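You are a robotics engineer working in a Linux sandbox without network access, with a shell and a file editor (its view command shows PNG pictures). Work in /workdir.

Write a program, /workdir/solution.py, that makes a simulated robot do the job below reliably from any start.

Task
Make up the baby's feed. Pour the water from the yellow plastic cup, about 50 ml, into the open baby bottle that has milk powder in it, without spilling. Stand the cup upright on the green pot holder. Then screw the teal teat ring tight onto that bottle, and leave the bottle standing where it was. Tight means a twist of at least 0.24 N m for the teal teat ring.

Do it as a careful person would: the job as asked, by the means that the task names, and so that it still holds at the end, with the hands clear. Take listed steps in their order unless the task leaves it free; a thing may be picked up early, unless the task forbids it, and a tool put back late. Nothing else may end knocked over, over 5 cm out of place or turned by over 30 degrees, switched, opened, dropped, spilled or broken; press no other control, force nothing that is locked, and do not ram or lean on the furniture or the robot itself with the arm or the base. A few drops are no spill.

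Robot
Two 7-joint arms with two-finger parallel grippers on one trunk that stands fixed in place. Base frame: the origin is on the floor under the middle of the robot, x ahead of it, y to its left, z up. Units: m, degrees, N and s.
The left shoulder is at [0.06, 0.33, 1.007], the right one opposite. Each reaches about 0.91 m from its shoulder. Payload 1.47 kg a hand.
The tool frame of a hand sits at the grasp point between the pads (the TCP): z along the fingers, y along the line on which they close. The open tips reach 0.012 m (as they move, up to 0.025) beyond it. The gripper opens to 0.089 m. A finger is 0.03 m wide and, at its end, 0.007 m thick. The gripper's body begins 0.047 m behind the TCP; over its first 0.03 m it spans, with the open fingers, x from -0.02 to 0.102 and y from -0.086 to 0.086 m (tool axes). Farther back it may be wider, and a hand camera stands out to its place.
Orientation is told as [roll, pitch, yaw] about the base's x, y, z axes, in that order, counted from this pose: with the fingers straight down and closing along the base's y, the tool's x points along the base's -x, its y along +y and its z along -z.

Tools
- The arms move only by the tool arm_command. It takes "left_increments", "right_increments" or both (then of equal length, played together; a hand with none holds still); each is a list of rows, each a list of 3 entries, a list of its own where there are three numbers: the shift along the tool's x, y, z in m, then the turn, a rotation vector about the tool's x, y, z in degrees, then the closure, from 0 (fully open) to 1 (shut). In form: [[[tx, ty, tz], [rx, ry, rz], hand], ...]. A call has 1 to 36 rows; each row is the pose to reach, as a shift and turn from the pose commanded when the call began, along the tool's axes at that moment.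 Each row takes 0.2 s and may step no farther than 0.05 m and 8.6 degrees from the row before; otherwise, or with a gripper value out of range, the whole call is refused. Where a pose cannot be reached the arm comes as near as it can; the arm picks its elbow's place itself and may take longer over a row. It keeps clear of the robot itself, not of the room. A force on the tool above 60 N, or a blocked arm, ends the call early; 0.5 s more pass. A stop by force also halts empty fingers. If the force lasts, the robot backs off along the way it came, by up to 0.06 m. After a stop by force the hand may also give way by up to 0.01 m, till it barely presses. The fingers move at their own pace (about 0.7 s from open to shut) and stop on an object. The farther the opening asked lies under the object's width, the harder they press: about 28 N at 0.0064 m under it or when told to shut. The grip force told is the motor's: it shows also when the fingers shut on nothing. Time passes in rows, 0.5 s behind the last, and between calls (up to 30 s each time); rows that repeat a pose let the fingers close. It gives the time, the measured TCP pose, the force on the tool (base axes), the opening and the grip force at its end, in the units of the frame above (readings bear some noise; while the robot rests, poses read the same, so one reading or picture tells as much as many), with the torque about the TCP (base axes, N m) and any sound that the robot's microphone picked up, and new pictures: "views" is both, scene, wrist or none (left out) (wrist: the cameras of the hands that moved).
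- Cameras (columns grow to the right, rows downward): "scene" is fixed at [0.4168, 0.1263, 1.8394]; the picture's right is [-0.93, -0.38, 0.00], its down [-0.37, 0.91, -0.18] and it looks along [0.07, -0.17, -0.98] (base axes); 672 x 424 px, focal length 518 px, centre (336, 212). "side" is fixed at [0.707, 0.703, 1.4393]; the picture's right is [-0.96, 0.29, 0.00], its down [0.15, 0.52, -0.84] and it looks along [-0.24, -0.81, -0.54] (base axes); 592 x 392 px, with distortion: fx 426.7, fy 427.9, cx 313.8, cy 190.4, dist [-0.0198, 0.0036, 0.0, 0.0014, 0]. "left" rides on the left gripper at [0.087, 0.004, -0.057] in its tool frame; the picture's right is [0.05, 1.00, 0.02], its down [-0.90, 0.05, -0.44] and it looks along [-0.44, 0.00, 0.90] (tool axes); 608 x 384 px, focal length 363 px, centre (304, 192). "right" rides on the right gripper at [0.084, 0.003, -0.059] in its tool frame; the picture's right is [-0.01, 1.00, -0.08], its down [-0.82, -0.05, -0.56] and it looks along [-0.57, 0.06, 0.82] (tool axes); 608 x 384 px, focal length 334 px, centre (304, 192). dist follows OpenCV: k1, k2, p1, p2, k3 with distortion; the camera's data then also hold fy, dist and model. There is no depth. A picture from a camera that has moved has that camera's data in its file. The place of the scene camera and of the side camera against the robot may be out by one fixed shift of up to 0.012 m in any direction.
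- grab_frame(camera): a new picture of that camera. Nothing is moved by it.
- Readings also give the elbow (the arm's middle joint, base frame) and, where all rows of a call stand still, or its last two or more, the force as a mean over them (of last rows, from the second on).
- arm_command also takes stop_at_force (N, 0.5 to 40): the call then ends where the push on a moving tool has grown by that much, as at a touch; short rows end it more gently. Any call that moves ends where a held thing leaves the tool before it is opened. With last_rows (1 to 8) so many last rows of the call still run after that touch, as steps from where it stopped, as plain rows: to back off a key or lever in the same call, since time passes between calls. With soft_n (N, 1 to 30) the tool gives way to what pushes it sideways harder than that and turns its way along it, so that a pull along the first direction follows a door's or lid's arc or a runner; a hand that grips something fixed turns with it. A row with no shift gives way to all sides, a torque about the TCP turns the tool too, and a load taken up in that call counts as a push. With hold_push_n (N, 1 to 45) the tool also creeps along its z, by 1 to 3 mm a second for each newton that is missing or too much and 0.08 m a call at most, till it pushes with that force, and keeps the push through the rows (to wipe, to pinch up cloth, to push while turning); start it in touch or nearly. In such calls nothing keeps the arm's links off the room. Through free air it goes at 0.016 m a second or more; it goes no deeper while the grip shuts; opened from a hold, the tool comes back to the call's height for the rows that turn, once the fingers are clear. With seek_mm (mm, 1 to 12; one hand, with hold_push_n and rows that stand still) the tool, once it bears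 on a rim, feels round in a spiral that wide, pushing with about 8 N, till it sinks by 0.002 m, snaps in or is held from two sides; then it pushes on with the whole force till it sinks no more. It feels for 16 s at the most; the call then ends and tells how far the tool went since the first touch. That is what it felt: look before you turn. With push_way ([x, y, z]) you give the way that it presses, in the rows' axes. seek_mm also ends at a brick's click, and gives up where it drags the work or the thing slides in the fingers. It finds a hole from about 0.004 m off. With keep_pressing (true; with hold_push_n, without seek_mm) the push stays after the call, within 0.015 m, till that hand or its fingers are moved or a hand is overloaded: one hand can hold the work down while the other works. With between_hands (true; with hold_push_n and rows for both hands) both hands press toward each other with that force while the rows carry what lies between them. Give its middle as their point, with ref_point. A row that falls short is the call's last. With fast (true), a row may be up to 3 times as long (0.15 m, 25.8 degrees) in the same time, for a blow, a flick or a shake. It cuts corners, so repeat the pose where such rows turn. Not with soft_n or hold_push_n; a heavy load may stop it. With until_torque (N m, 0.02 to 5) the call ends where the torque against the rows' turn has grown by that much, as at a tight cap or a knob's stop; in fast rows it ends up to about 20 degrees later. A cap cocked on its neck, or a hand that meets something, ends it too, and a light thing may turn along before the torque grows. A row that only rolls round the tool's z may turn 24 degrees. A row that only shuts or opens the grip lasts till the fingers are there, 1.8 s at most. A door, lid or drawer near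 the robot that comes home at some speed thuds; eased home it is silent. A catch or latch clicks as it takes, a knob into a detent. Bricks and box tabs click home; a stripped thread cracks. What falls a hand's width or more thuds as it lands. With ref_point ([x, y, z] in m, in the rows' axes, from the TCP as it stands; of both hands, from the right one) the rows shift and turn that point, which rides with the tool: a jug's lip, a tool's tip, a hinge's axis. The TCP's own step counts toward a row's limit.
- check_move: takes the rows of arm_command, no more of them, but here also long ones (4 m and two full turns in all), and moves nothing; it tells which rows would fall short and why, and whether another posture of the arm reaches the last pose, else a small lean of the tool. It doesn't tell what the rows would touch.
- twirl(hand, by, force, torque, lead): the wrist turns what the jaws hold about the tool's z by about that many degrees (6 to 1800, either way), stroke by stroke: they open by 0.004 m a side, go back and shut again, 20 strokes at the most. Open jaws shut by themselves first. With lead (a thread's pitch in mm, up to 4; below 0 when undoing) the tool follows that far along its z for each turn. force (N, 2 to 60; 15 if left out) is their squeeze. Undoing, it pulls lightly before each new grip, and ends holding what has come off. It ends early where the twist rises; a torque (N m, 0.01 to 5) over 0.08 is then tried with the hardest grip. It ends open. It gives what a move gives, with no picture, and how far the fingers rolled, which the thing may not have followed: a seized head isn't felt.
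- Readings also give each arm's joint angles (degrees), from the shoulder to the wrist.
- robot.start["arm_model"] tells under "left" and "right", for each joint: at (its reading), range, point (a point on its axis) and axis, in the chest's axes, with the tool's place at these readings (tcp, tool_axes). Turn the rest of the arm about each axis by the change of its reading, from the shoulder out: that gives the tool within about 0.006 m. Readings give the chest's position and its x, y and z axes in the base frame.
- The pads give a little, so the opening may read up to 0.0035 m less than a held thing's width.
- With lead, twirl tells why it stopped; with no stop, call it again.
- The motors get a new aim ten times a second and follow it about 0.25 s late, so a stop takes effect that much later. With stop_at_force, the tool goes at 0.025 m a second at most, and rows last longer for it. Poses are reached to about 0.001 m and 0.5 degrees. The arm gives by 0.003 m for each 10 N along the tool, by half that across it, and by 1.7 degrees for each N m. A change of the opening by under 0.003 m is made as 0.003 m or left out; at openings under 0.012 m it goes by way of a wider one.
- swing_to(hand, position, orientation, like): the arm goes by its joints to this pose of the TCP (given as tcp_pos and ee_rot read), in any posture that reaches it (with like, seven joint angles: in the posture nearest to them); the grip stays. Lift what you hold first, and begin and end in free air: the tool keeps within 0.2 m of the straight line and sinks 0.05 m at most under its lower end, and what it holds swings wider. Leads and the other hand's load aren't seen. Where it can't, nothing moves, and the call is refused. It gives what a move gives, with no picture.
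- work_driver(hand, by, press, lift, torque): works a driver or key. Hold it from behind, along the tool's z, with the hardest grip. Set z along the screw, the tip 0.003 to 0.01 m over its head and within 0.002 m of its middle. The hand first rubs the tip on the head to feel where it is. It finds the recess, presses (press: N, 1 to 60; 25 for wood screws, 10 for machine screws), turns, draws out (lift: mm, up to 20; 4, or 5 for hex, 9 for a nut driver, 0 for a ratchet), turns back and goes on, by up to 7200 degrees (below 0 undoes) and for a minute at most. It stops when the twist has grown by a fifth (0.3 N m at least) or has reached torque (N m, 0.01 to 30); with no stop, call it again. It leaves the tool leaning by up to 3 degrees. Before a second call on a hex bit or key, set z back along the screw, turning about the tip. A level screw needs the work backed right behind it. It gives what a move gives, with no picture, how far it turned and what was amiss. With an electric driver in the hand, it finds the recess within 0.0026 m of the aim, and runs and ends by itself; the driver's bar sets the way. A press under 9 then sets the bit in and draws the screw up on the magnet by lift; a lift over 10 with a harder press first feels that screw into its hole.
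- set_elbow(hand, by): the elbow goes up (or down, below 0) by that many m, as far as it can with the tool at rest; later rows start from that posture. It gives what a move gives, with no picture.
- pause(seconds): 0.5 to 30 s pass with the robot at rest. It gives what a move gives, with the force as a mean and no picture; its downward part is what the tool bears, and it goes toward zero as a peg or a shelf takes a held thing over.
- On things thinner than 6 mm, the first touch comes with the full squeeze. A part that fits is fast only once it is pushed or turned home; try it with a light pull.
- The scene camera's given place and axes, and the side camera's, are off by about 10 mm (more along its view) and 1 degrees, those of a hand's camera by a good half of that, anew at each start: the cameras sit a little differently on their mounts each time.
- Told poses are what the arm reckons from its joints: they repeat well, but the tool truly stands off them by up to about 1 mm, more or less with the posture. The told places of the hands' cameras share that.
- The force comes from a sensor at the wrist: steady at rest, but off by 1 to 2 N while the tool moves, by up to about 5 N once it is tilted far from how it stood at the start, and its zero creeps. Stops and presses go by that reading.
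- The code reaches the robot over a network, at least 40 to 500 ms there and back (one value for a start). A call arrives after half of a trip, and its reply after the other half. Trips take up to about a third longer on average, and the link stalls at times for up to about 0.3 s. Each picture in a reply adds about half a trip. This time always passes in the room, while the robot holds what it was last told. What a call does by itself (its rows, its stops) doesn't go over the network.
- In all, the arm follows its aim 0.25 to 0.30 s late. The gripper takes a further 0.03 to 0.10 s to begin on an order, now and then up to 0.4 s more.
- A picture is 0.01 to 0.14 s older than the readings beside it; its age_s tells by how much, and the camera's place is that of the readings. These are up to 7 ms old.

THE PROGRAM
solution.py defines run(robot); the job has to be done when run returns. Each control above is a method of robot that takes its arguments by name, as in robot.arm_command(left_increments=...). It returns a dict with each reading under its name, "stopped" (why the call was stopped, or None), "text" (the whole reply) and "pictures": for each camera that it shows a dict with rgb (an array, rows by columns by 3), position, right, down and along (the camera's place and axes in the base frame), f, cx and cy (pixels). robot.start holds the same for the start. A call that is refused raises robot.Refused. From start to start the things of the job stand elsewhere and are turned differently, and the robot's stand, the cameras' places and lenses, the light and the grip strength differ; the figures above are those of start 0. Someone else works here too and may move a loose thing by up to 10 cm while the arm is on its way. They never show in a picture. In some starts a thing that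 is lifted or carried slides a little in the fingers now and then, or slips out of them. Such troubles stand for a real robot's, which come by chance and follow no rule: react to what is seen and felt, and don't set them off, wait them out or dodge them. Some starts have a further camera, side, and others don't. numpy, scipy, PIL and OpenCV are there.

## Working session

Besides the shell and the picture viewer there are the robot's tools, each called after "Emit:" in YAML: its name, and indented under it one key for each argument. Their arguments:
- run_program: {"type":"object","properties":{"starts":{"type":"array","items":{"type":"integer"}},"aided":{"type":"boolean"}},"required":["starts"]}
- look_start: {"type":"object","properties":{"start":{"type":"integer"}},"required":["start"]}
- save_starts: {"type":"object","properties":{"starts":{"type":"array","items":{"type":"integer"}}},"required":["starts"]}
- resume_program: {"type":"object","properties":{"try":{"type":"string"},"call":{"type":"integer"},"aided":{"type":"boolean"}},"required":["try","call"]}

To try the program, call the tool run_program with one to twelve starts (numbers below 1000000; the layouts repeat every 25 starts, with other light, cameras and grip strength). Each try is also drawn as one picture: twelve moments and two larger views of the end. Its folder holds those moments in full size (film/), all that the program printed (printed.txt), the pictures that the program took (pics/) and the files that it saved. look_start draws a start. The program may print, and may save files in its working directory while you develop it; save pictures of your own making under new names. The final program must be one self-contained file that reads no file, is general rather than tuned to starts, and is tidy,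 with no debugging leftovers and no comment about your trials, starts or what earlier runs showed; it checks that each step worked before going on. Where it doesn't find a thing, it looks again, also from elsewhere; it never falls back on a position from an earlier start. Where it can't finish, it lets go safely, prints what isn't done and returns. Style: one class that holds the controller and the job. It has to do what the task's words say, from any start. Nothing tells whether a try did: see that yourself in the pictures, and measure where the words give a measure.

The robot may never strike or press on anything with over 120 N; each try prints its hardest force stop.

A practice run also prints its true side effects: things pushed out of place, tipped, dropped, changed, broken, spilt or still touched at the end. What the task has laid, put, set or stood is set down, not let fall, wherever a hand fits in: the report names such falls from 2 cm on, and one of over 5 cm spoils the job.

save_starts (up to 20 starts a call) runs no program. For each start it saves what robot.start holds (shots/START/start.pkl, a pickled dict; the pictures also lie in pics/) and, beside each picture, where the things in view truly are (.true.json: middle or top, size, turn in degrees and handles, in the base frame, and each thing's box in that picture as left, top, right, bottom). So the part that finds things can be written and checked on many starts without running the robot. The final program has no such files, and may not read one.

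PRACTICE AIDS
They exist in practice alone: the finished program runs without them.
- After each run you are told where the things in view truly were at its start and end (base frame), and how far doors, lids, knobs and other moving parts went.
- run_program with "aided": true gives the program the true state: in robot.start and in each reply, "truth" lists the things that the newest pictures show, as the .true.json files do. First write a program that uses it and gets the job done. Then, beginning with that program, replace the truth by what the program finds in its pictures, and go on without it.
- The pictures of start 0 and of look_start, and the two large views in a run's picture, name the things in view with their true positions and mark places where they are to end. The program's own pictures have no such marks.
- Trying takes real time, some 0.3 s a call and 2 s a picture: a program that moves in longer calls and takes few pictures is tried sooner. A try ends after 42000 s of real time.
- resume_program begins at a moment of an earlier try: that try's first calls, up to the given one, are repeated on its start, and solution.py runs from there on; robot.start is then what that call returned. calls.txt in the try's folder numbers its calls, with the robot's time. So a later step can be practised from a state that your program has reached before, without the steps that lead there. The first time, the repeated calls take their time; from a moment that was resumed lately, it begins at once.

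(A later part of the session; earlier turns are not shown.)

View /workdir/dev/m1.png

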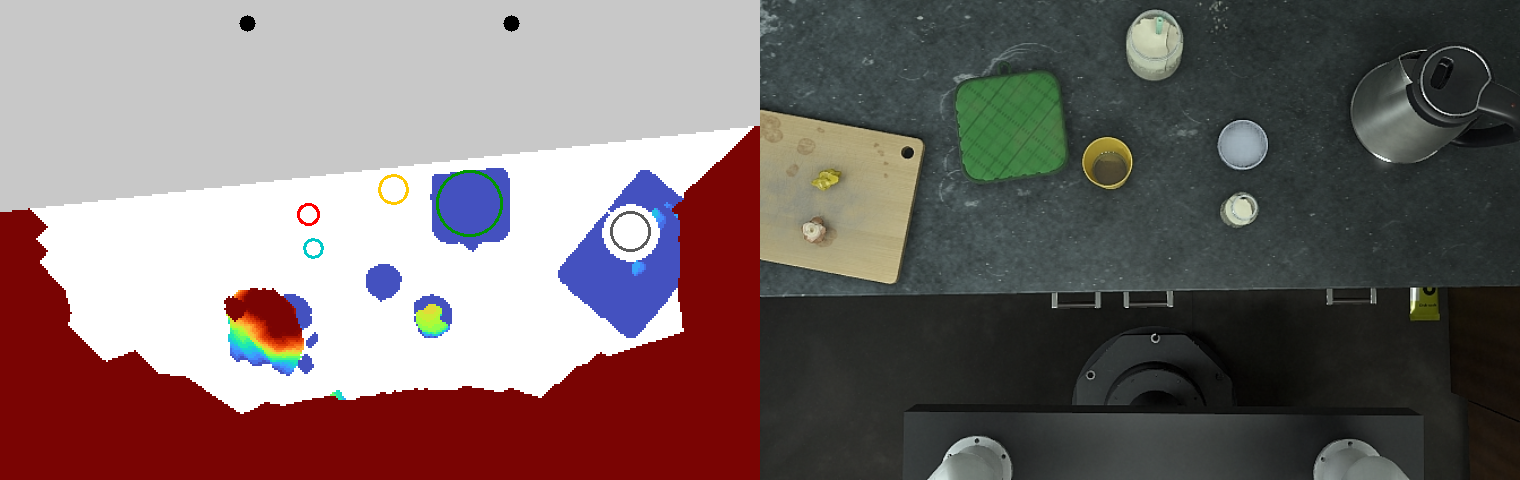

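```bash
cd /workdir && ls dev dev/src && wc -l dev/src/*.py && cat dev/build.sh
```

```text
dev:
base0.py
build.sh
crops.py
e1.py
e2.py
e3.py
e4.py
e5.py
e6.py
e7.py
ed.py
exp_pour.py
exp_rec.py
exp_rec_old.py
fin.py
keys.py
kin0.py
l22.pkl
lying.pkl
m1.png
m2.png
mk1.txt
mk2.txt
mock.py
mock2.py
mock3.py
mont.py
moved.py
pics.py
queue.txt
raw.sh
rec_survey.py
recorder.py
scen.py
show.py
src
src_026
src_027
src_029
src_030
src_033
src_034
src_035
src_037
t1.py
t10.py
t11.py
t12.py
t12.txt
t2.py
t3.py
t4.py
t5.py
t6.py
t7.py
t8.py
t9.py
tab.py
tmap.py
tplan.py
tseat.py
tsplash.py
tv.py
vis0.py
vis1.py

dev/src:
a_head.py
b_plan.py
c_vision.py
d_motion.py
e_job.py
  240 dev/src/a_head.py
  314 dev/src/b_plan.py
  456 dev/src/c_vision.py
  114 dev/src/d_motion.py
  475 dev/src/e_job.py
 1599 total
cd /workdir; cat dev/src/*.py > solution.py; [ "$1" = final ] || cat dev/recorder.py >> solution.py; python -m py_compile solution.py; wc -l solution.py
```

```bash
cd /workdir && cat dev/src/a_head.py dev/src/b_plan.py
```

```text
"""Make up a baby's feed: pour the cup into the bottle, stand the cup on the pot holder, screw the teat ring on.

A pose is [x, y, z, heading, roll, dip] in metres and degrees: the fingers point along the heading and `dip`
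under the horizon, with the camera on top, and the hand is then rolled about the heading. A path is an array of
poses, a posture is seven joint angles in radians, and a thing's place is the middle of its foot.
"""
import itertools
import warnings
from types import SimpleNamespace

import cv2
import numpy as np
from scipy import ndimage
from scipy.optimize import least_squares
from scipy.spatial.distance import cdist
from scipy.spatial.transform import Rotation

warnings.filterwarnings("ignore", "Gimbal lock")  # any of the equivalent angles will do

HANDS = ("left", "right")
CAMERAS = HANDS + ("scene",)
OTHER = {"left": "right", "right": "left"}
INWARD = {"left": -1, "right": 1}  # the way round the vertical in which the first joint counts
UP = np.array([0.0, 0.0, 1.0])
FINGERS_DOWN = np.diag([-1.0, 1.0, -1.0])
FINGERS_AHEAD = np.array([[0.0, 0.0, 1.0], [0.0, -1.0, 0.0], [1.0, 0.0, 0.0]])
OPEN = 0.0887
MOST_ROWS, ROW_SECONDS = 36, 0.2
SQUEEZE, TOUCH_FORCE = 0.016, 4.0
CAMERA_ON_HAND = (0.088, 0.0, -0.058)
FINGER_SPHERES = 10
# Spheres round a forearm as (way back from the wrist, way toward the side to which it is cranked, radius).
FOREARM_SPHERES = ((0, -0.02, 0.047), (0, 0.012, 0.044), (0, 0.048, 0.047), (0.055, 0.055, 0.044), (0.105, 0.035, 0.05),
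                   (0.16, 0, 0.056), (0.205, 0, 0.057), (0.26, 0, 0.06), (0.33, 0, 0.07))
MAST = (-0.06, 0.0)
ELBOW_RANGE, MOST_LEAN_BACK = (28, 178), 75
REACH, REACH_FROM_ABOVE = 0.92, 0.71
PARKED = np.radians([-50, -30, 0, 97, 0, 97, 0])
LIFTS = np.radians([[0, -12, 0, 0, 0, 0, 0], [0, -25, 0, 0, 0, 0, 0]])

# Views of the counter: bearing from the work (inward), reach, height, heading from the bearing (inward), dip.
SURVEY = ((-62, 0.48, 1.27, 0, 48), (-42, 0.58, 1.27, 0, 48), (-28, 0.62, 1.20, 55, 60), (-16, 0.68, 1.27, 0, 52),
          (-10, 0.42, 1.20, 0, 35), (0, 0.63, 1.17, -45, 75), (12, 0.56, 1.25, 0, 52),
          (5, 0.32, 1.25, 140, 90), (-50, 0.27, 1.25, 165, 90))
MAP_X, MAP_Y, MAP_HEIGHT, CELL = (0.0, 1.2), (-0.95, 0.95), 0.23, 0.005
MOUNT_ERRORS = (0.02,) * 6 + (0.002,) * 6  # how far a camera's place and axes, and its arm's joints, are likely off
USUAL_COUNTER = 0.85  # only seeds the search for the counter's height

# Outlines as (radius, height) from the foot up.
OUTLINE = {"cup": ((0.027, 0.0), (0.0365, 0.1)),
           "bottle": ((0.0265, 0.0), (0.0265, 0.092)),
           "ring": ((0.023, 0.0), (0.023, 0.054)),
           "jar": ((0.049, 0.0), (0.049, 0.1))}
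PAINTED = {"cup": OUTLINE["cup"], "ring": ((0.0228, 0.0), (0.023, 0.011), (0.0205, 0.0175))}
LIP_INSIDE, LIP_OUTSIDE, LIP_HEIGHT = 0.0155, 0.0187, 0.092
TEAT = ((0.017, 0.018), (0.016, 0.03), (0.008, 0.056))
MAT_HEIGHT = 0.012
# Colours as (least hue, most hue, least saturation, most saturation, least brightness).
COLOUR = {"cup": (20, 62, 0.5, 1, 30), "ring": (145, 205, 0.3, 1, 30), "mat": (85, 145, 0.24, 1, 30),
          "jar": (12, 65, 0.1, 0.32, 120)}
# Marks as (heights at which the colour shows, radius that it fills, radius at which it has ended).
MARK = {"cup": ((0.05, 0.085), 0.03, 0.06), "ring": ((0.008,), 0.02, 0.03), "jar": ((0.025, 0.045), 0.035, 0.06)}
# Things on their side as (painted part, tilt of the axis, height of that part's middle, an outline from that middle
# on that shows which way they point: the cup's wall, the teat, the milk).
LYING = {"cup": ("cup", 84.6, 0.0316, ((0.025, -0.047), (0.034, 0.047))),
         "ring": ("ring", 115, 0.024, ((0, 0.016), (0, 0.022), (0, 0.028))),
         "bottle": ("ring", 90, 0.0265, ((0, 0.022), (0, 0.028), (0.012, -0.05), (0.012, -0.07)))}
LEAST_FIT = {"cup": 0.35, "ring": 0.6}  # the share of a thing's edge pixels that has to lie on its outline
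LEAST_UPRIGHT = {"cup": 0.93, "ring": 0.7}  # the cosine of the fitted tilt up to which a thing counts as standing

# Grips as (dip, height over the foot, how far the TCP stays short of the axis), and the openings that go with them.
GRIPS = {"cup": ((20, 0.057, 0.006), (26, 0.059, 0.008)), "ring": ((90, 0.0228, 0.0), (62, 0.0265, -0.004)),
         "bottle": ((20, 0.048, 0.004), (33, 0.048, 0.005), (55, 0.068, 0.003))}
STEADYING_GRIPS = ((8, 0.052, 0.006), (0, 0.063, 0.005))
LYING_GRIPS = {"cup": ((0, 0.077, 0.004), (10, 0.06, 0.006), (26, 0.059, 0.008), (42, 0.075, 0.004)),
               "bottle": ((10, 0.057, 0.007), (20, 0.048, 0.007), (33, 0.048, 0.007), (48, 0.062, 0.007))}
APPROACH_OPENING = {"cup": OPEN, "bottle": 0.08, "ring": 0.07}
GRIP_WIDTH = {"cup": 0.067, "bottle": 0.05, "ring": 0.045}
GRIP_RANGE = {"cup": (0.054, 0.077), "bottle": (0.042, 0.057), "ring": (0.04, 0.05)}
WRIST_SEEDS = ((0, 0, 0), (70, 60, -70), (-70, 60, 70), (130, 60, -140), (-130, 60, 140))
HOVER, STAND_OFF, CARRY_HEIGHTS = 0.23, 0.07, (0.04, 0.075, 0.125, 0.22)
RIGHTING_DIPS = ((35, 115), (50, 120), (95, 25), (105, 30), (120, 40))  # to take a lying ring, and to let it go
RING_LOOSE, RING_BAND, BAND_IN_HAND = 0.056, 0.0055, np.array([-0.002, 0.0, 0.01])
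EASY_COST, SHIFT_COST, TWIST_COST = 3.0, 4.0, np.array([0, 0, 0.15, 0, 0.04, 0, 0.02])
FLOW_TILT, FULL_TILT, POURING_RATE = 56, 110, 12
LIP_BACK, LIP_OVER = 0.008, 0.004  # where the cup's lip is while the water runs, from the middle of the mouth
RING_HOVER, RING_SEATED, RING_HOME = 0.12, 0.085, 0.079  # heights of the ring's foot over the bottle's
THREAD_LEAD, LEAST_TURN, MOST_TURN = 0.003, 500, 1500
STROKE, STROKE_HEIGHT, TIGHT_TORQUE, LEAST_TORQUE = 70, 0.025, 0.4, 0.3
ATTEMPTS = 6


def axes_of(poses):
    """Tool axes (as columns) of one pose or of an array of poses."""
    angles = np.asarray(poses, float)[..., 3:]
    turns = Rotation.from_euler("ZXY", angles.reshape(-1, 3), degrees=True).as_matrix()
    return turns.reshape(angles.shape + (3,)) @ FINGERS_AHEAD


def pose_of(position, axes, like=np.zeros(6)):
    """The pose with these tool axes; of its two spellings, the one whose roll is on the same side of 90 as like's."""
    heading, roll, dip = Rotation.from_matrix(axes @ FINGERS_AHEAD.T).as_euler("ZXY", degrees=True)
    if abs(like[4]) > 60 and abs(wrap(heading - like[3])) > 90:
        heading, roll, dip = wrap(np.array([heading + 180, 180 - roll, dip + 180]))
    return np.r_[position, heading, roll, dip]


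def along(heading):
    heading = np.radians(heading)
    return np.stack([np.cos(heading), np.sin(heading), 0 * heading], -1)


def angles_of(axis):
    """How far an axis is tilted, and toward which heading."""
    return np.degrees([np.arccos(axis[2]), np.arctan2(axis[1], axis[0])])


def distance(first, second):
    """Distance over the counter, without the height."""
    return np.linalg.norm(np.asarray(first)[..., :2] - np.asarray(second)[..., :2], axis=-1)


def shifted(pose, shift):
    return pose + np.r_[shift, 0, 0, 0]


def upright(dip):
    """The upward direction in the frame of a tool that dips by so much."""
    return axes_of([0, 0, 0, 0, 0, dip])[2]


def load_of(name, foot, pose, dip):
    return SimpleNamespace(name=name, foot=(foot - pose[:3]) @ axes_of(pose), dip=dip)


def foot_of(pose, load):
    return pose[:3] + axes_of(pose) @ load.foot


def standing_pose(load, foot, heading):
    """The pose in which a load stands on a place: upright, unless it is held so low that the hand would touch."""
    pose = np.r_[foot, heading, 0, max(load.dip, 38 + 500 * load.foot @ upright(load.dip))]
    return shifted(pose, -axes_of(pose) @ load.foot)


def wrap(degrees):
    return (degrees + 180) % 360 - 180


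def disc(radius):
    return cv2.getStructuringElement(cv2.MORPH_ELLIPSE, (2 * radius + 1,) * 2)


def opened(mask, radius):
    return cv2.morphologyEx(mask.astype(np.uint8), cv2.MORPH_OPEN, disc(radius))


class FeedMaker:
    """The controller and the job. A step that did not work raises RuntimeError, and the job takes it up anew."""

    def __init__(self, robot):
        self.robot = robot
        self.readings = robot.start
        self.arms = {hand: self.arm_model(hand) for hand in HANDS}
        self.aim = {hand: self.measured(hand) for hand in HANDS}
        self.opening = dict.fromkeys(HANDS, OPEN)
        self.mount = {camera: np.zeros(len(MOUNT_ERRORS)) for camera in CAMERAS}
        self.casts = {camera: [] for camera in CAMERAS}
        self.top = USUAL_COUNTER
        self.place = {}
        self.lying = {}  # for each thing that has fallen over: its axis
        self.distances = self.from_edge = None
        self.held = {}  # for each hand that carries a thing: its name, its foot in the tool frame, its upright dip
        self.astride = {}  # for each hand whose fingers stand round a thing at rest: its name
        self.surveys = 0
        self.home, self.bottle_shifted, self.bottle_turn = None, False, 0.0
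        self.ring_turn = 0.0
        self.poured = self.cup_stood = self.capped = self.tight = False
        self.random = np.random.default_rng(0)

    # ---------------------------------------------------------------- kinematics

    def arm_model(self, hand):
        start = self.robot.start
        model, chest, origin = start["arm_model"][hand], np.array(start["chest axes"]), start["chest position"]
        axes = np.array(model["axis"]) @ chest
        axes /= np.linalg.norm(axes, axis=1, keepdims=True)
        return {"at": np.radians(model["at"]), "range": np.radians(model["range"]).T, "axes": axes,
                "points": np.array(model["point"]) @ chest + origin, "tcp": np.array(model["tcp"]) @ chest + origin,
                "tool": (np.array(model["tool_axes"]) @ chest).T, "skew": [np.cross(np.eye(3), a) for a in axes]}

    def measured(self, hand, like=np.zeros(6)):
        turn = Rotation.from_euler("xyz", self.readings[hand + "_ee_rot"], degrees=True).as_matrix()
        return pose_of(self.readings[hand + "_tcp_pos"], turn @ FINGERS_DOWN, like)

    def posture(self, hand):
        return np.radians(self.readings[hand + "_joint angles"])

    def width(self, hand):
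        return self.readings[hand + "_grip_width"]

    def holder(self, name):
        return next((hand for hand, load in self.held.items() if load.name == name), None)

    def shoulder(self, hand):
        return self.arms[hand]["points"][0]

    def polar(self, hand, points):
        """Bearing and level distance of points from the shoulder."""
        offset = np.asarray(points)[..., :2] - self.shoulder(hand)[:2]
        return np.degrees(np.arctan2(offset[..., 1], offset[..., 0])), np.linalg.norm(offset, axis=-1)

    def forward(self, hand, postures):
        """TCPs, tool axes, joint points and joint axes for a batch of postures."""
        arm = self.arms[hand]
        angles = np.atleast_2d(postures - arm["at"])[..., None, None]
        turn, shift = np.tile(np.eye(3), (len(angles), 1, 1)), 0
        points, axes = [], []
        for joint, (point, axis, skew) in enumerate(zip(arm["points"], arm["axes"], arm["skew"])):
            points.append(turn @ point + shift)
            axes.append(turn @ axis)
            angle = angles[:, joint]
            turn = turn @ (np.eye(3) + np.sin(angle) * skew + (1 - np.cos(angle)) * (skew @ skew))
            shift = points[-1] - turn @ point
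        return turn @ arm["tcp"] + shift, turn @ arm["tool"], np.stack(points, 1), np.stack(axes, 1)

    def inverse(self, hand, postures, poses, rounds):
        """Move postures to poses by least joint motion, as the arm itself does. Also gives what is still missing."""
        postures, wanted = np.atleast_2d(postures), axes_of(poses)
        for _ in range(rounds):
            tcp, tool, points, axes = self.forward(hand, postures)
            turn = Rotation.from_matrix(wanted @ tool.transpose(0, 2, 1)).as_rotvec()
            error = np.hstack([poses[..., :3] - tcp, 0.3 * turn])
            jacobian = np.concatenate([np.cross(axes, tcp[:, None] - points), 0.3 * axes], 2)
            square = jacobian.transpose(0, 2, 1) @ jacobian + 1e-5 * np.eye(6)
            step = (jacobian @ np.linalg.solve(square, error[..., None]))[..., 0]
            step /= np.maximum(1, np.abs(step).max(1, keepdims=True) / 0.3)
            postures = np.clip(postures + step, *self.arms[hand]["range"])
        return postures, np.linalg.norm(error, axis=1)

    # ---------------------------------------------------------------- clearance

    @staticmethod
    def gripper_spheres(opening):
        """Rows of (x, y, z, radius) in the tool frame; the first FINGER_SPHERES are the fingers."""
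        half = opening / 2
        paired = [(x, half + 0.005, z, 0.007) for x in (-0.009, 0.009) for z in (0.012, -0.006)]
        paired += [(0, half + 0.009, -0.03, 0.017), (0, 0.6 * half + 0.04, -0.066, 0.021), (0, 0.028, -0.069, 0.023),
                   (0, 0.022, -0.1, 0.032), (0, 0.012, -0.14, 0.04), (0, 0.048, -0.165, 0.015)]
        single = [(0, 0, -0.069, 0.023), (-0.038, 0, -0.092, 0.018), (-0.038, 0, -0.108, 0.018),
                  (0.092, 0, -0.078, 0.02), (0.062, 0, -0.104, 0.014),
                  (0, 0, -0.19, 0.044), (0, 0, -0.23, 0.044), (0, 0, -0.27, 0.046)]
        return np.array([(x, side * y, z, radius) for x, y, z, radius in paired for side in (1, -1)] + single)

    def body(self, hand, postures, opening, load=None):
        """Centres (for each posture) and radii of spheres that cover a gripper, its load and its arm."""
        tcp, tool, points, axes = self.forward(hand, postures)
        riding = self.gripper_spheres(opening)
        if load:
            (low, _), (high, height) = OUTLINE[load.name]
            skin = self.circles([(low, 0), (high, height / 2), (high, height)], load.foot, upright(load.dip), 8)
            riding = np.vstack([riding, np.pad(np.vstack([skin, load.foot]), ((0, 0), (0, 1)), constant_values=0.003)])
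        shoulder, upper, elbow, wrist = (points[:, joint] for joint in (0, 2, 3, 4))
        forearm = axes[:, 4] * np.sign(np.sum(axes[:, 4] * (wrist - elbow), 1, keepdims=True))
        crank = -INWARD[hand] * axes[:, 5]
        links = [(wrist - back * forearm + aside * crank, radius) for back, aside, radius in FOREARM_SPHERES]
        links += [((wrist + tcp - 0.235 * tool[:, :, 2]) / 2, 0.046),
                  (elbow, 0.1), ((shoulder + upper) / 2, 0.085), (shoulder, 0.1)]
        centres = np.concatenate([tcp[:, None] + riding[:, :3] @ tool.transpose(0, 2, 1),
                                  np.stack([centre for centre, _ in links], 1)], 1)
        return centres, np.r_[riding[:, 3], [radius for _, radius in links]]

    @staticmethod
    def outside_cylinder(points, foot, radius, height, axis=UP):
        """Distance of points from a cylinder; an upright one reaches down to the floor."""
        rise = (points - foot) @ axis
        out = np.linalg.norm(points - foot - rise[..., None] * axis, axis=-1) - radius
        over = rise - height if axis is UP else np.maximum(rise - height, -rise)
< truncated lines 279-315 >
...e last postures, and costs: infinite where one can't be run."""
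        paths = np.asarray(paths)
        postures = np.array(np.broadcast_to(postures, (len(paths), 7)))
        low, high = self.arms[hand]["range"].copy()
        low[1], low[3], high[3] = np.radians([-MOST_LEAN_BACK, *ELBOW_RANGE])
        steps = [paths[:, 0]]
        for leg in range(1, paths.shape[1]):
            change = paths[:, leg] - paths[:, leg - 1]
            length, turn = np.linalg.norm(change[:, :3], axis=1).max(), np.abs(change[:, 3:]).max()
            count = int(np.ceil(max(length / 0.03, turn / 12)))
            steps += [paths[:, leg - 1] + change * step / count for step in range(1, count + 1)]
        costs = np.zeros(len(paths))
        for poses in steps:
            alive = np.flatnonzero(np.isfinite(costs))
            if not alive.size:
                break
            reached, missing = self.inverse(hand, postures[alive], poses[alive], 3)
            stride = np.degrees(np.abs(reached - postures[alive]).max(1))
            margin = np.degrees(np.minimum(reached - low, high - reached).min(1))
            gap = self.clearance(hand, reached, opening, **surroundings)
            cost = (np.maximum([2 - gap / 0.015, 1.2 - margin / 20, stride / 20 - 1], 0) ** 2).sum(0)
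            cost[(missing > 0.002) | (gap < 0.004) | (margin < 3) | (stride > 45)] = np.inf
            postures[alive], costs[alive] = reached, np.maximum(costs[alive], cost)
        return postures, costs

    def trace_carry(self, hand, posture, paths, load, partner=None):
        """As trace, with a load that counts once the first, upright leg is over."""
        paths, opening = np.array(paths), GRIP_WIDTH[load.name]
        touching = [load.name, "bottle"] if load.name == "ring" and self.capped else [load.name]
        postures, lifting = self.trace(hand, posture, paths[:, :2], opening, ignore=touching, partner=partner)
        postures, costs = self.trace(hand, postures, paths[:, 1:], opening, load=load, partner=partner)
        return postures, costs + lifting / 4

    def ranked(self, costs, **columns):
        """The ways that can be run, best first. A little chance keeps a second attempt from repeating the first."""
        costs = costs + self.random.uniform(0, 0.05, len(costs))
        return [SimpleNamespace(cost=costs[index], **{name: column[index] for name, column in columns.items()})
                for index in np.argsort(costs) if np.isfinite(costs[index])]

    @staticmethod
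    def best(ways, sequel, tries):
        """Of the first ways, the one that is cheapest together with the best of its sequel(way), as a list."""
        chosen = []
        for way in ways[:tries]:
            if chosen and chosen[0].cost < way.cost + 1:
                break
            rest = sequel(way)
            if rest and (not chosen or way.cost + rest[0].cost < chosen[0].cost):
                way.cost += rest[0].cost
                chosen = [way]
        return chosen

    def retreat(self, hand, pose):
        """The path from a grasp back along the fingers and then up into free air."""
        back = shifted(pose, -STAND_OFF * axes_of(pose)[:, 2])
        bearing, reach = self.polar(hand, back)
        pull_in = max(0, reach - np.interp(pose[5], (30, 90), (0.8, 0.56)))
        return np.array([pose, back, shifted(back, max(0, self.top + HOVER - back[2]) * UP - pull_in * along(bearing))])

    def carry_path(self, hand, start, end, load, height):
        """Up till the load's foot is at a height over the counter, round the shoulder, and to over the end."""
        first, last = (shifted(pose, (self.top + height - foot_of(pose, load)[2]) * UP) for pose in (start, end))
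        bearings, reaches = self.polar(hand, [first, last])
        middle = (first + last) / 2
        middle[:2] = (self.shoulder(hand) + reaches.mean() * along(bearings.mean()))[:2]
        return np.array([start, first, middle, last])

    def headings(self, hand, foot, dip):
        return self.polar(hand, foot)[0] + (np.arange(-165, 166, 15) if dip > 60 else np.arange(-105, 106, 15))

    def grasp_poses(self, hand, name, grips):
        """Poses in which a standing thing can be gripped, each with the load that it then is."""
        foot = self.place[name]
        for dip, height, short in grips:
            for heading in self.headings(hand, foot, dip):
                pose = np.r_[foot + height * UP - short * along(heading), heading, 0, dip]
                yield pose, load_of(name, foot, pose, dip)

    def lying_poses(self, hand, name):
        """Poses across a lying cup or bottle, which then sits in the fingers as if it had been taken standing."""
        foot, axis = self.place[name], self.lying[name]
        bearing, (tilt, azimuth) = self.polar(hand, foot)[0], angles_of(axis)
        heading = bearing + wrap(azimuth - bearing)
        for (dip, height, short), roll in itertools.product(LYING_GRIPS[name], (0, 15, -15)):
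            outward = axes_of([0, 0, 0, heading, roll, 0])[:, 0]
            pose = np.r_[foot + height * axis + short * outward, heading, roll, dip + tilt]
            yield pose, load_of(name, foot, pose, dip)

    def righting_poses(self, hand):
        """Poses across a lying ring, each with the load at a dip that tips the ring far enough to settle upright."""
        axis, radius = self.lying["ring"], OUTLINE["ring"][0][0]
        band = self.place["ring"] + RING_BAND * axis
        bearing, (tilt, azimuth) = self.polar(hand, band)[0], angles_of(axis)
        for dip, farthest in RIGHTING_DIPS:
            last = np.clip(farthest, dip - tilt, dip + tilt)
            lean = np.radians(tilt - abs(last - dip))
            pose = np.r_[band, bearing + wrap(azimuth + 180 * (dip < 90) - bearing), 0, dip]
            foot = BAND_IN_HAND - upright(last) * (radius * np.sin(lean) + RING_BAND * np.cos(lean))
            yield shifted(pose, -axes_of(pose) @ BAND_IN_HAND), SimpleNamespace(name="ring", foot=foot, dip=last)

    def ways_to_grasp(self, hand, name, grips, partner=None):
        paths, seeds, loads = [], [], []
        lying, poses = name in self.lying, self.grasp_poses(hand, name, grips)
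        if lying:
            poses = self.righting_poses(hand) if name == "ring" else self.lying_poses(hand, name)
        for pose, load in poses:
            bearing = self.polar(hand, pose[:3] - 0.25 * axes_of(pose)[:, 2])[0]
            for wrist in [(0, 90, INWARD[hand] * (bearing - pose[3]))] if lying or pose[5] > 60 else WRIST_SEEDS:
                paths.append(self.retreat(hand, pose))
                seeds.append(np.radians([INWARD[hand] * bearing, 20, 0, 90, *wrist]))
                loads.append(load)
        paths = np.array(paths)
        postures, _ = self.inverse(hand, np.array(seeds), paths[:, 0], 25)
        distinct = np.unique(np.c_[paths[:, 0], np.round(postures[:, 4] / 1.5)], axis=0, return_index=True)[1]
        paths, postures = paths[distinct], postures[distinct]
        entries, costs = self.trace(hand, postures, paths, APPROACH_OPENING[name], ignore=[name], partner=partner)
        costs += entries ** 2 @ TWIST_COST + np.abs(paths[:, 0, 5] - grips[0][0]) / 100
        return self.ranked(costs, hand=[hand] * len(paths), path=paths[:, ::-1], entry=entries, posture=postures,
                           load=[loads[index] for index in distinct])

    def ways_to_stand(self, hand, pose, posture, load, foot):
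        """Ways to carry a load to a place and leave it there; the bottle if possible turned as it was at first."""
        unturned = pose[3] - self.bottle_turn
        options = list(itertools.product([unturned, *self.headings(hand, foot, load.dip)], CARRY_HEIGHTS))
        ends = [standing_pose(load, foot, heading) for heading, _ in options]
        paths = [self.carry_path(hand, pose, end, load, height) for end, (_, height) in zip(ends, options)]
        postures, costs = self.trace_carry(hand, posture, paths, load)
        leaving = [np.vstack([path[-1], self.retreat(hand, end)]) for path, end in zip(paths, ends)]
        postures, parting = self.trace(hand, postures, leaving, APPROACH_OPENING[load.name], ignore=[load.name])
        headings, heights = np.transpose(options)
        costs += parting + postures ** 2 @ TWIST_COST / 2 + 5 * heights + np.abs(headings - pose[3]) / 400
        if load.name == "bottle" and pose[5] < 90:
            costs += np.minimum(3, ((headings - unturned) / 15) ** 2) * (4 if self.tight else 1)
        return self.ranked(costs, path=paths)

    def pouring_pose(self, load, heading, side, height, tilt):
        """The cup starts upright beside the bottle, at a height, and its lip sinks over the mouth as it tilts."""
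        radius, tall = OUTLINE["cup"][1]
        lip = load.foot + tall * upright(load.dip) + [0, side * radius, 0]
        over = np.interp(tilt, (0, 40, FLOW_TILT, 66, 80),
                         (height + tall - LIP_HEIGHT, 0.035, LIP_OVER + 0.008, LIP_OVER + 0.003, LIP_OVER))
        back = np.interp(tilt, (0, 40, FLOW_TILT), (0.06, 0.02, LIP_BACK))
        pose = np.r_[self.place["bottle"] + (LIP_HEIGHT + over) * UP + back * along(heading + side * 90),
                     heading, side * tilt, load.dip]
        return shifted(pose, -axes_of(pose) @ lip)

    def ways_to_pour(self, hand, pose, posture, load):
        options = list(itertools.product(self.headings(hand, self.place["bottle"], load.dip), (1, -1), CARRY_HEIGHTS))
        tilting = [[self.pouring_pose(load, *option, tilt) for tilt in (0, 20, 40, FLOW_TILT, 80, FULL_TILT)]
                   for option in options]
        paths = [self.carry_path(hand, pose, poses[0], load, option[2]) for poses, option in zip(tilting, options)]
        postures, costs = self.trace_carry(hand, posture, paths, load)
        costs += self.trace(hand, postures, tilting, GRIP_WIDTH["cup"], load=load, ignore=["bottle"])[1]
        costs += [4 * height + abs(heading - pose[3]) / 400 for heading, _, height in options]
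        return self.ranked(costs, path=paths, posture=postures, option=options)

    def ways_to_cap(self, hand, pose, posture, load, holder_heading, partner=None):
        """Ways to bring the ring over the held bottle, with room to turn and the camera away from the holder."""
        foot = self.place["bottle"]
        bearing = self.polar(hand, foot)[0]
        paths, strokes, costs = [], [], []
        gates = [np.zeros(3)] + [0.1 * along(holder_heading + turn) for turn in range(-90, 91, 45)]
        for offset, gate, height in itertools.product((-10, 0, 10), gates, (0.015, 0.045, RING_HOVER, 0.2)):
            end = standing_pose(load, foot + RING_HOME * UP, bearing + wrap(holder_heading - bearing) + offset)
            over = shifted(end, (RING_HOVER - RING_HOME) * UP)
            path = self.carry_path(hand, pose, shifted(end, gate), load, height)
            paths.append(np.vstack([path, shifted(path[-1], max(0, RING_HOVER - height) * UP), over]))
            strokes.append([over] + [end + [0, 0, 0, turn, 0, 0] for turn in (0, STROKE / 2, -STROKE / 2)])
            costs.append(10 * height + 3 * np.linalg.norm(gate) + distance(pose, path[-1]))
        postures, carrying = self.trace_carry(hand, posture, paths, load, partner)
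        _, turning = self.trace(hand, postures, strokes, RING_LOOSE, ignore=["ring", "bottle"], partner=partner)
        return self.ranked(costs + carrying + turning / 2, path=paths)

    def plan_pouring(self):
        """The best grasp of the cup from which it can be poured and then stood on the pot holder, or None."""
        def pour_and_stand(grasp):
            pours = self.ways_to_pour(grasp.hand, grasp.path[-1], grasp.posture, grasp.load)
            return self.best(pours, lambda pour: self.ways_to_stand(
                grasp.hand, pour.path[-1], pour.posture, grasp.load, self.place["mat"]), 3)

        return self.best_grasp("cup", [self.place["bottle"], self.place["mat"]], pour_and_stand, 8)

    def plan_shift(self, name, foot):
        return self.best_grasp(name, [foot], lambda grasp: self.ways_to_stand(
            grasp.hand, grasp.path[-1], grasp.posture, grasp.load, foot), 20)

    def best_grasp(self, name, goals, sequel, tries):
        hands = [hand for hand in HANDS if self.polar(hand, [self.place[name], *goals])[1].max() < REACH]
        ways = [way for hand in hands for way in self.best(self.ways_to_grasp(hand, name, GRIPS[name]), sequel, tries)]
        return min(ways, key=lambda way: way.cost, default=None)

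    def ways_to_fetch_ring(self, hand, holder_heading, partner=None):
        return self.best(self.ways_to_grasp(hand, "ring", GRIPS["ring"][:1], partner), lambda grasp: self.ways_to_cap(
            hand, grasp.path[-1], grasp.posture, grasp.load, holder_heading, partner), 3)

    def plan_capping(self):
        """The best grasp to steady the bottle while the other hand fetches the ring and screws it on, or None."""
        def fetch_ring(hold):
            holder = self.body(hold.hand, hold.posture, GRIP_WIDTH["bottle"])
            return self.ways_to_fetch_ring(OTHER[hold.hand], hold.path[-1, 3], holder)

        things = [self.place["bottle"], self.place["ring"]]
        hands = [hand for hand in HANDS if self.polar(OTHER[hand], things)[1].max() < REACH_FROM_ABOVE]
        ways = [way for hand in hands
                for way in self.best(self.ways_to_grasp(hand, "bottle", STEADYING_GRIPS), fetch_ring, 4)]
        return min(ways, key=lambda way: way.cost, default=None)

    def free_spots(self, name):
        """Places on the bare counter with room for a thing, first those that are roomy, near it and handy."""
        spots = self.grid(CELL, self.top)[::4, ::4][self.from_edge[::4, ::4] > 0.06]
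        room = self.room(spots, [name])
        near, far = np.sort([self.polar(hand, spots)[1] for hand in HANDS], 0)
        costs = (distance(spots, self.place[name]) - 4 * np.minimum(room, 0.11)
                 + 3 * np.maximum([near - 0.6, far - 0.72, 0.55 - far], 0).sum(0))
        costs[room < 0.055] = np.inf
        while np.isfinite(costs.min()):
            spot = spots[costs.argmin()]
            yield spot
            costs[distance(spots, spot) < 0.06] = np.inf

    def cost_if(self, plan, **places):
        """What a plan would cost if things stood at these places."""
        actual, self.place = self.place, {**self.place, **places}
        way = plan()
        self.place = actual
        return way.cost if way else np.inf

    def handier_spot(self, name, cost_at, cost_now):
        """A spot to which it pays to shift a thing, by cost_at(spot), or None."""
        chosen, lowest = None, cost_now - SHIFT_COST
        for spot in itertools.islice(self.free_spots(name), 8):
            if lowest < EASY_COST:
                break
            cost = cost_at(spot)
            if cost < lowest:
                cost += self.cost_if(lambda: self.plan_shift(name, spot)) / 2
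            if cost < lowest:
                chosen, lowest = spot, cost - 1
        return chosen
```

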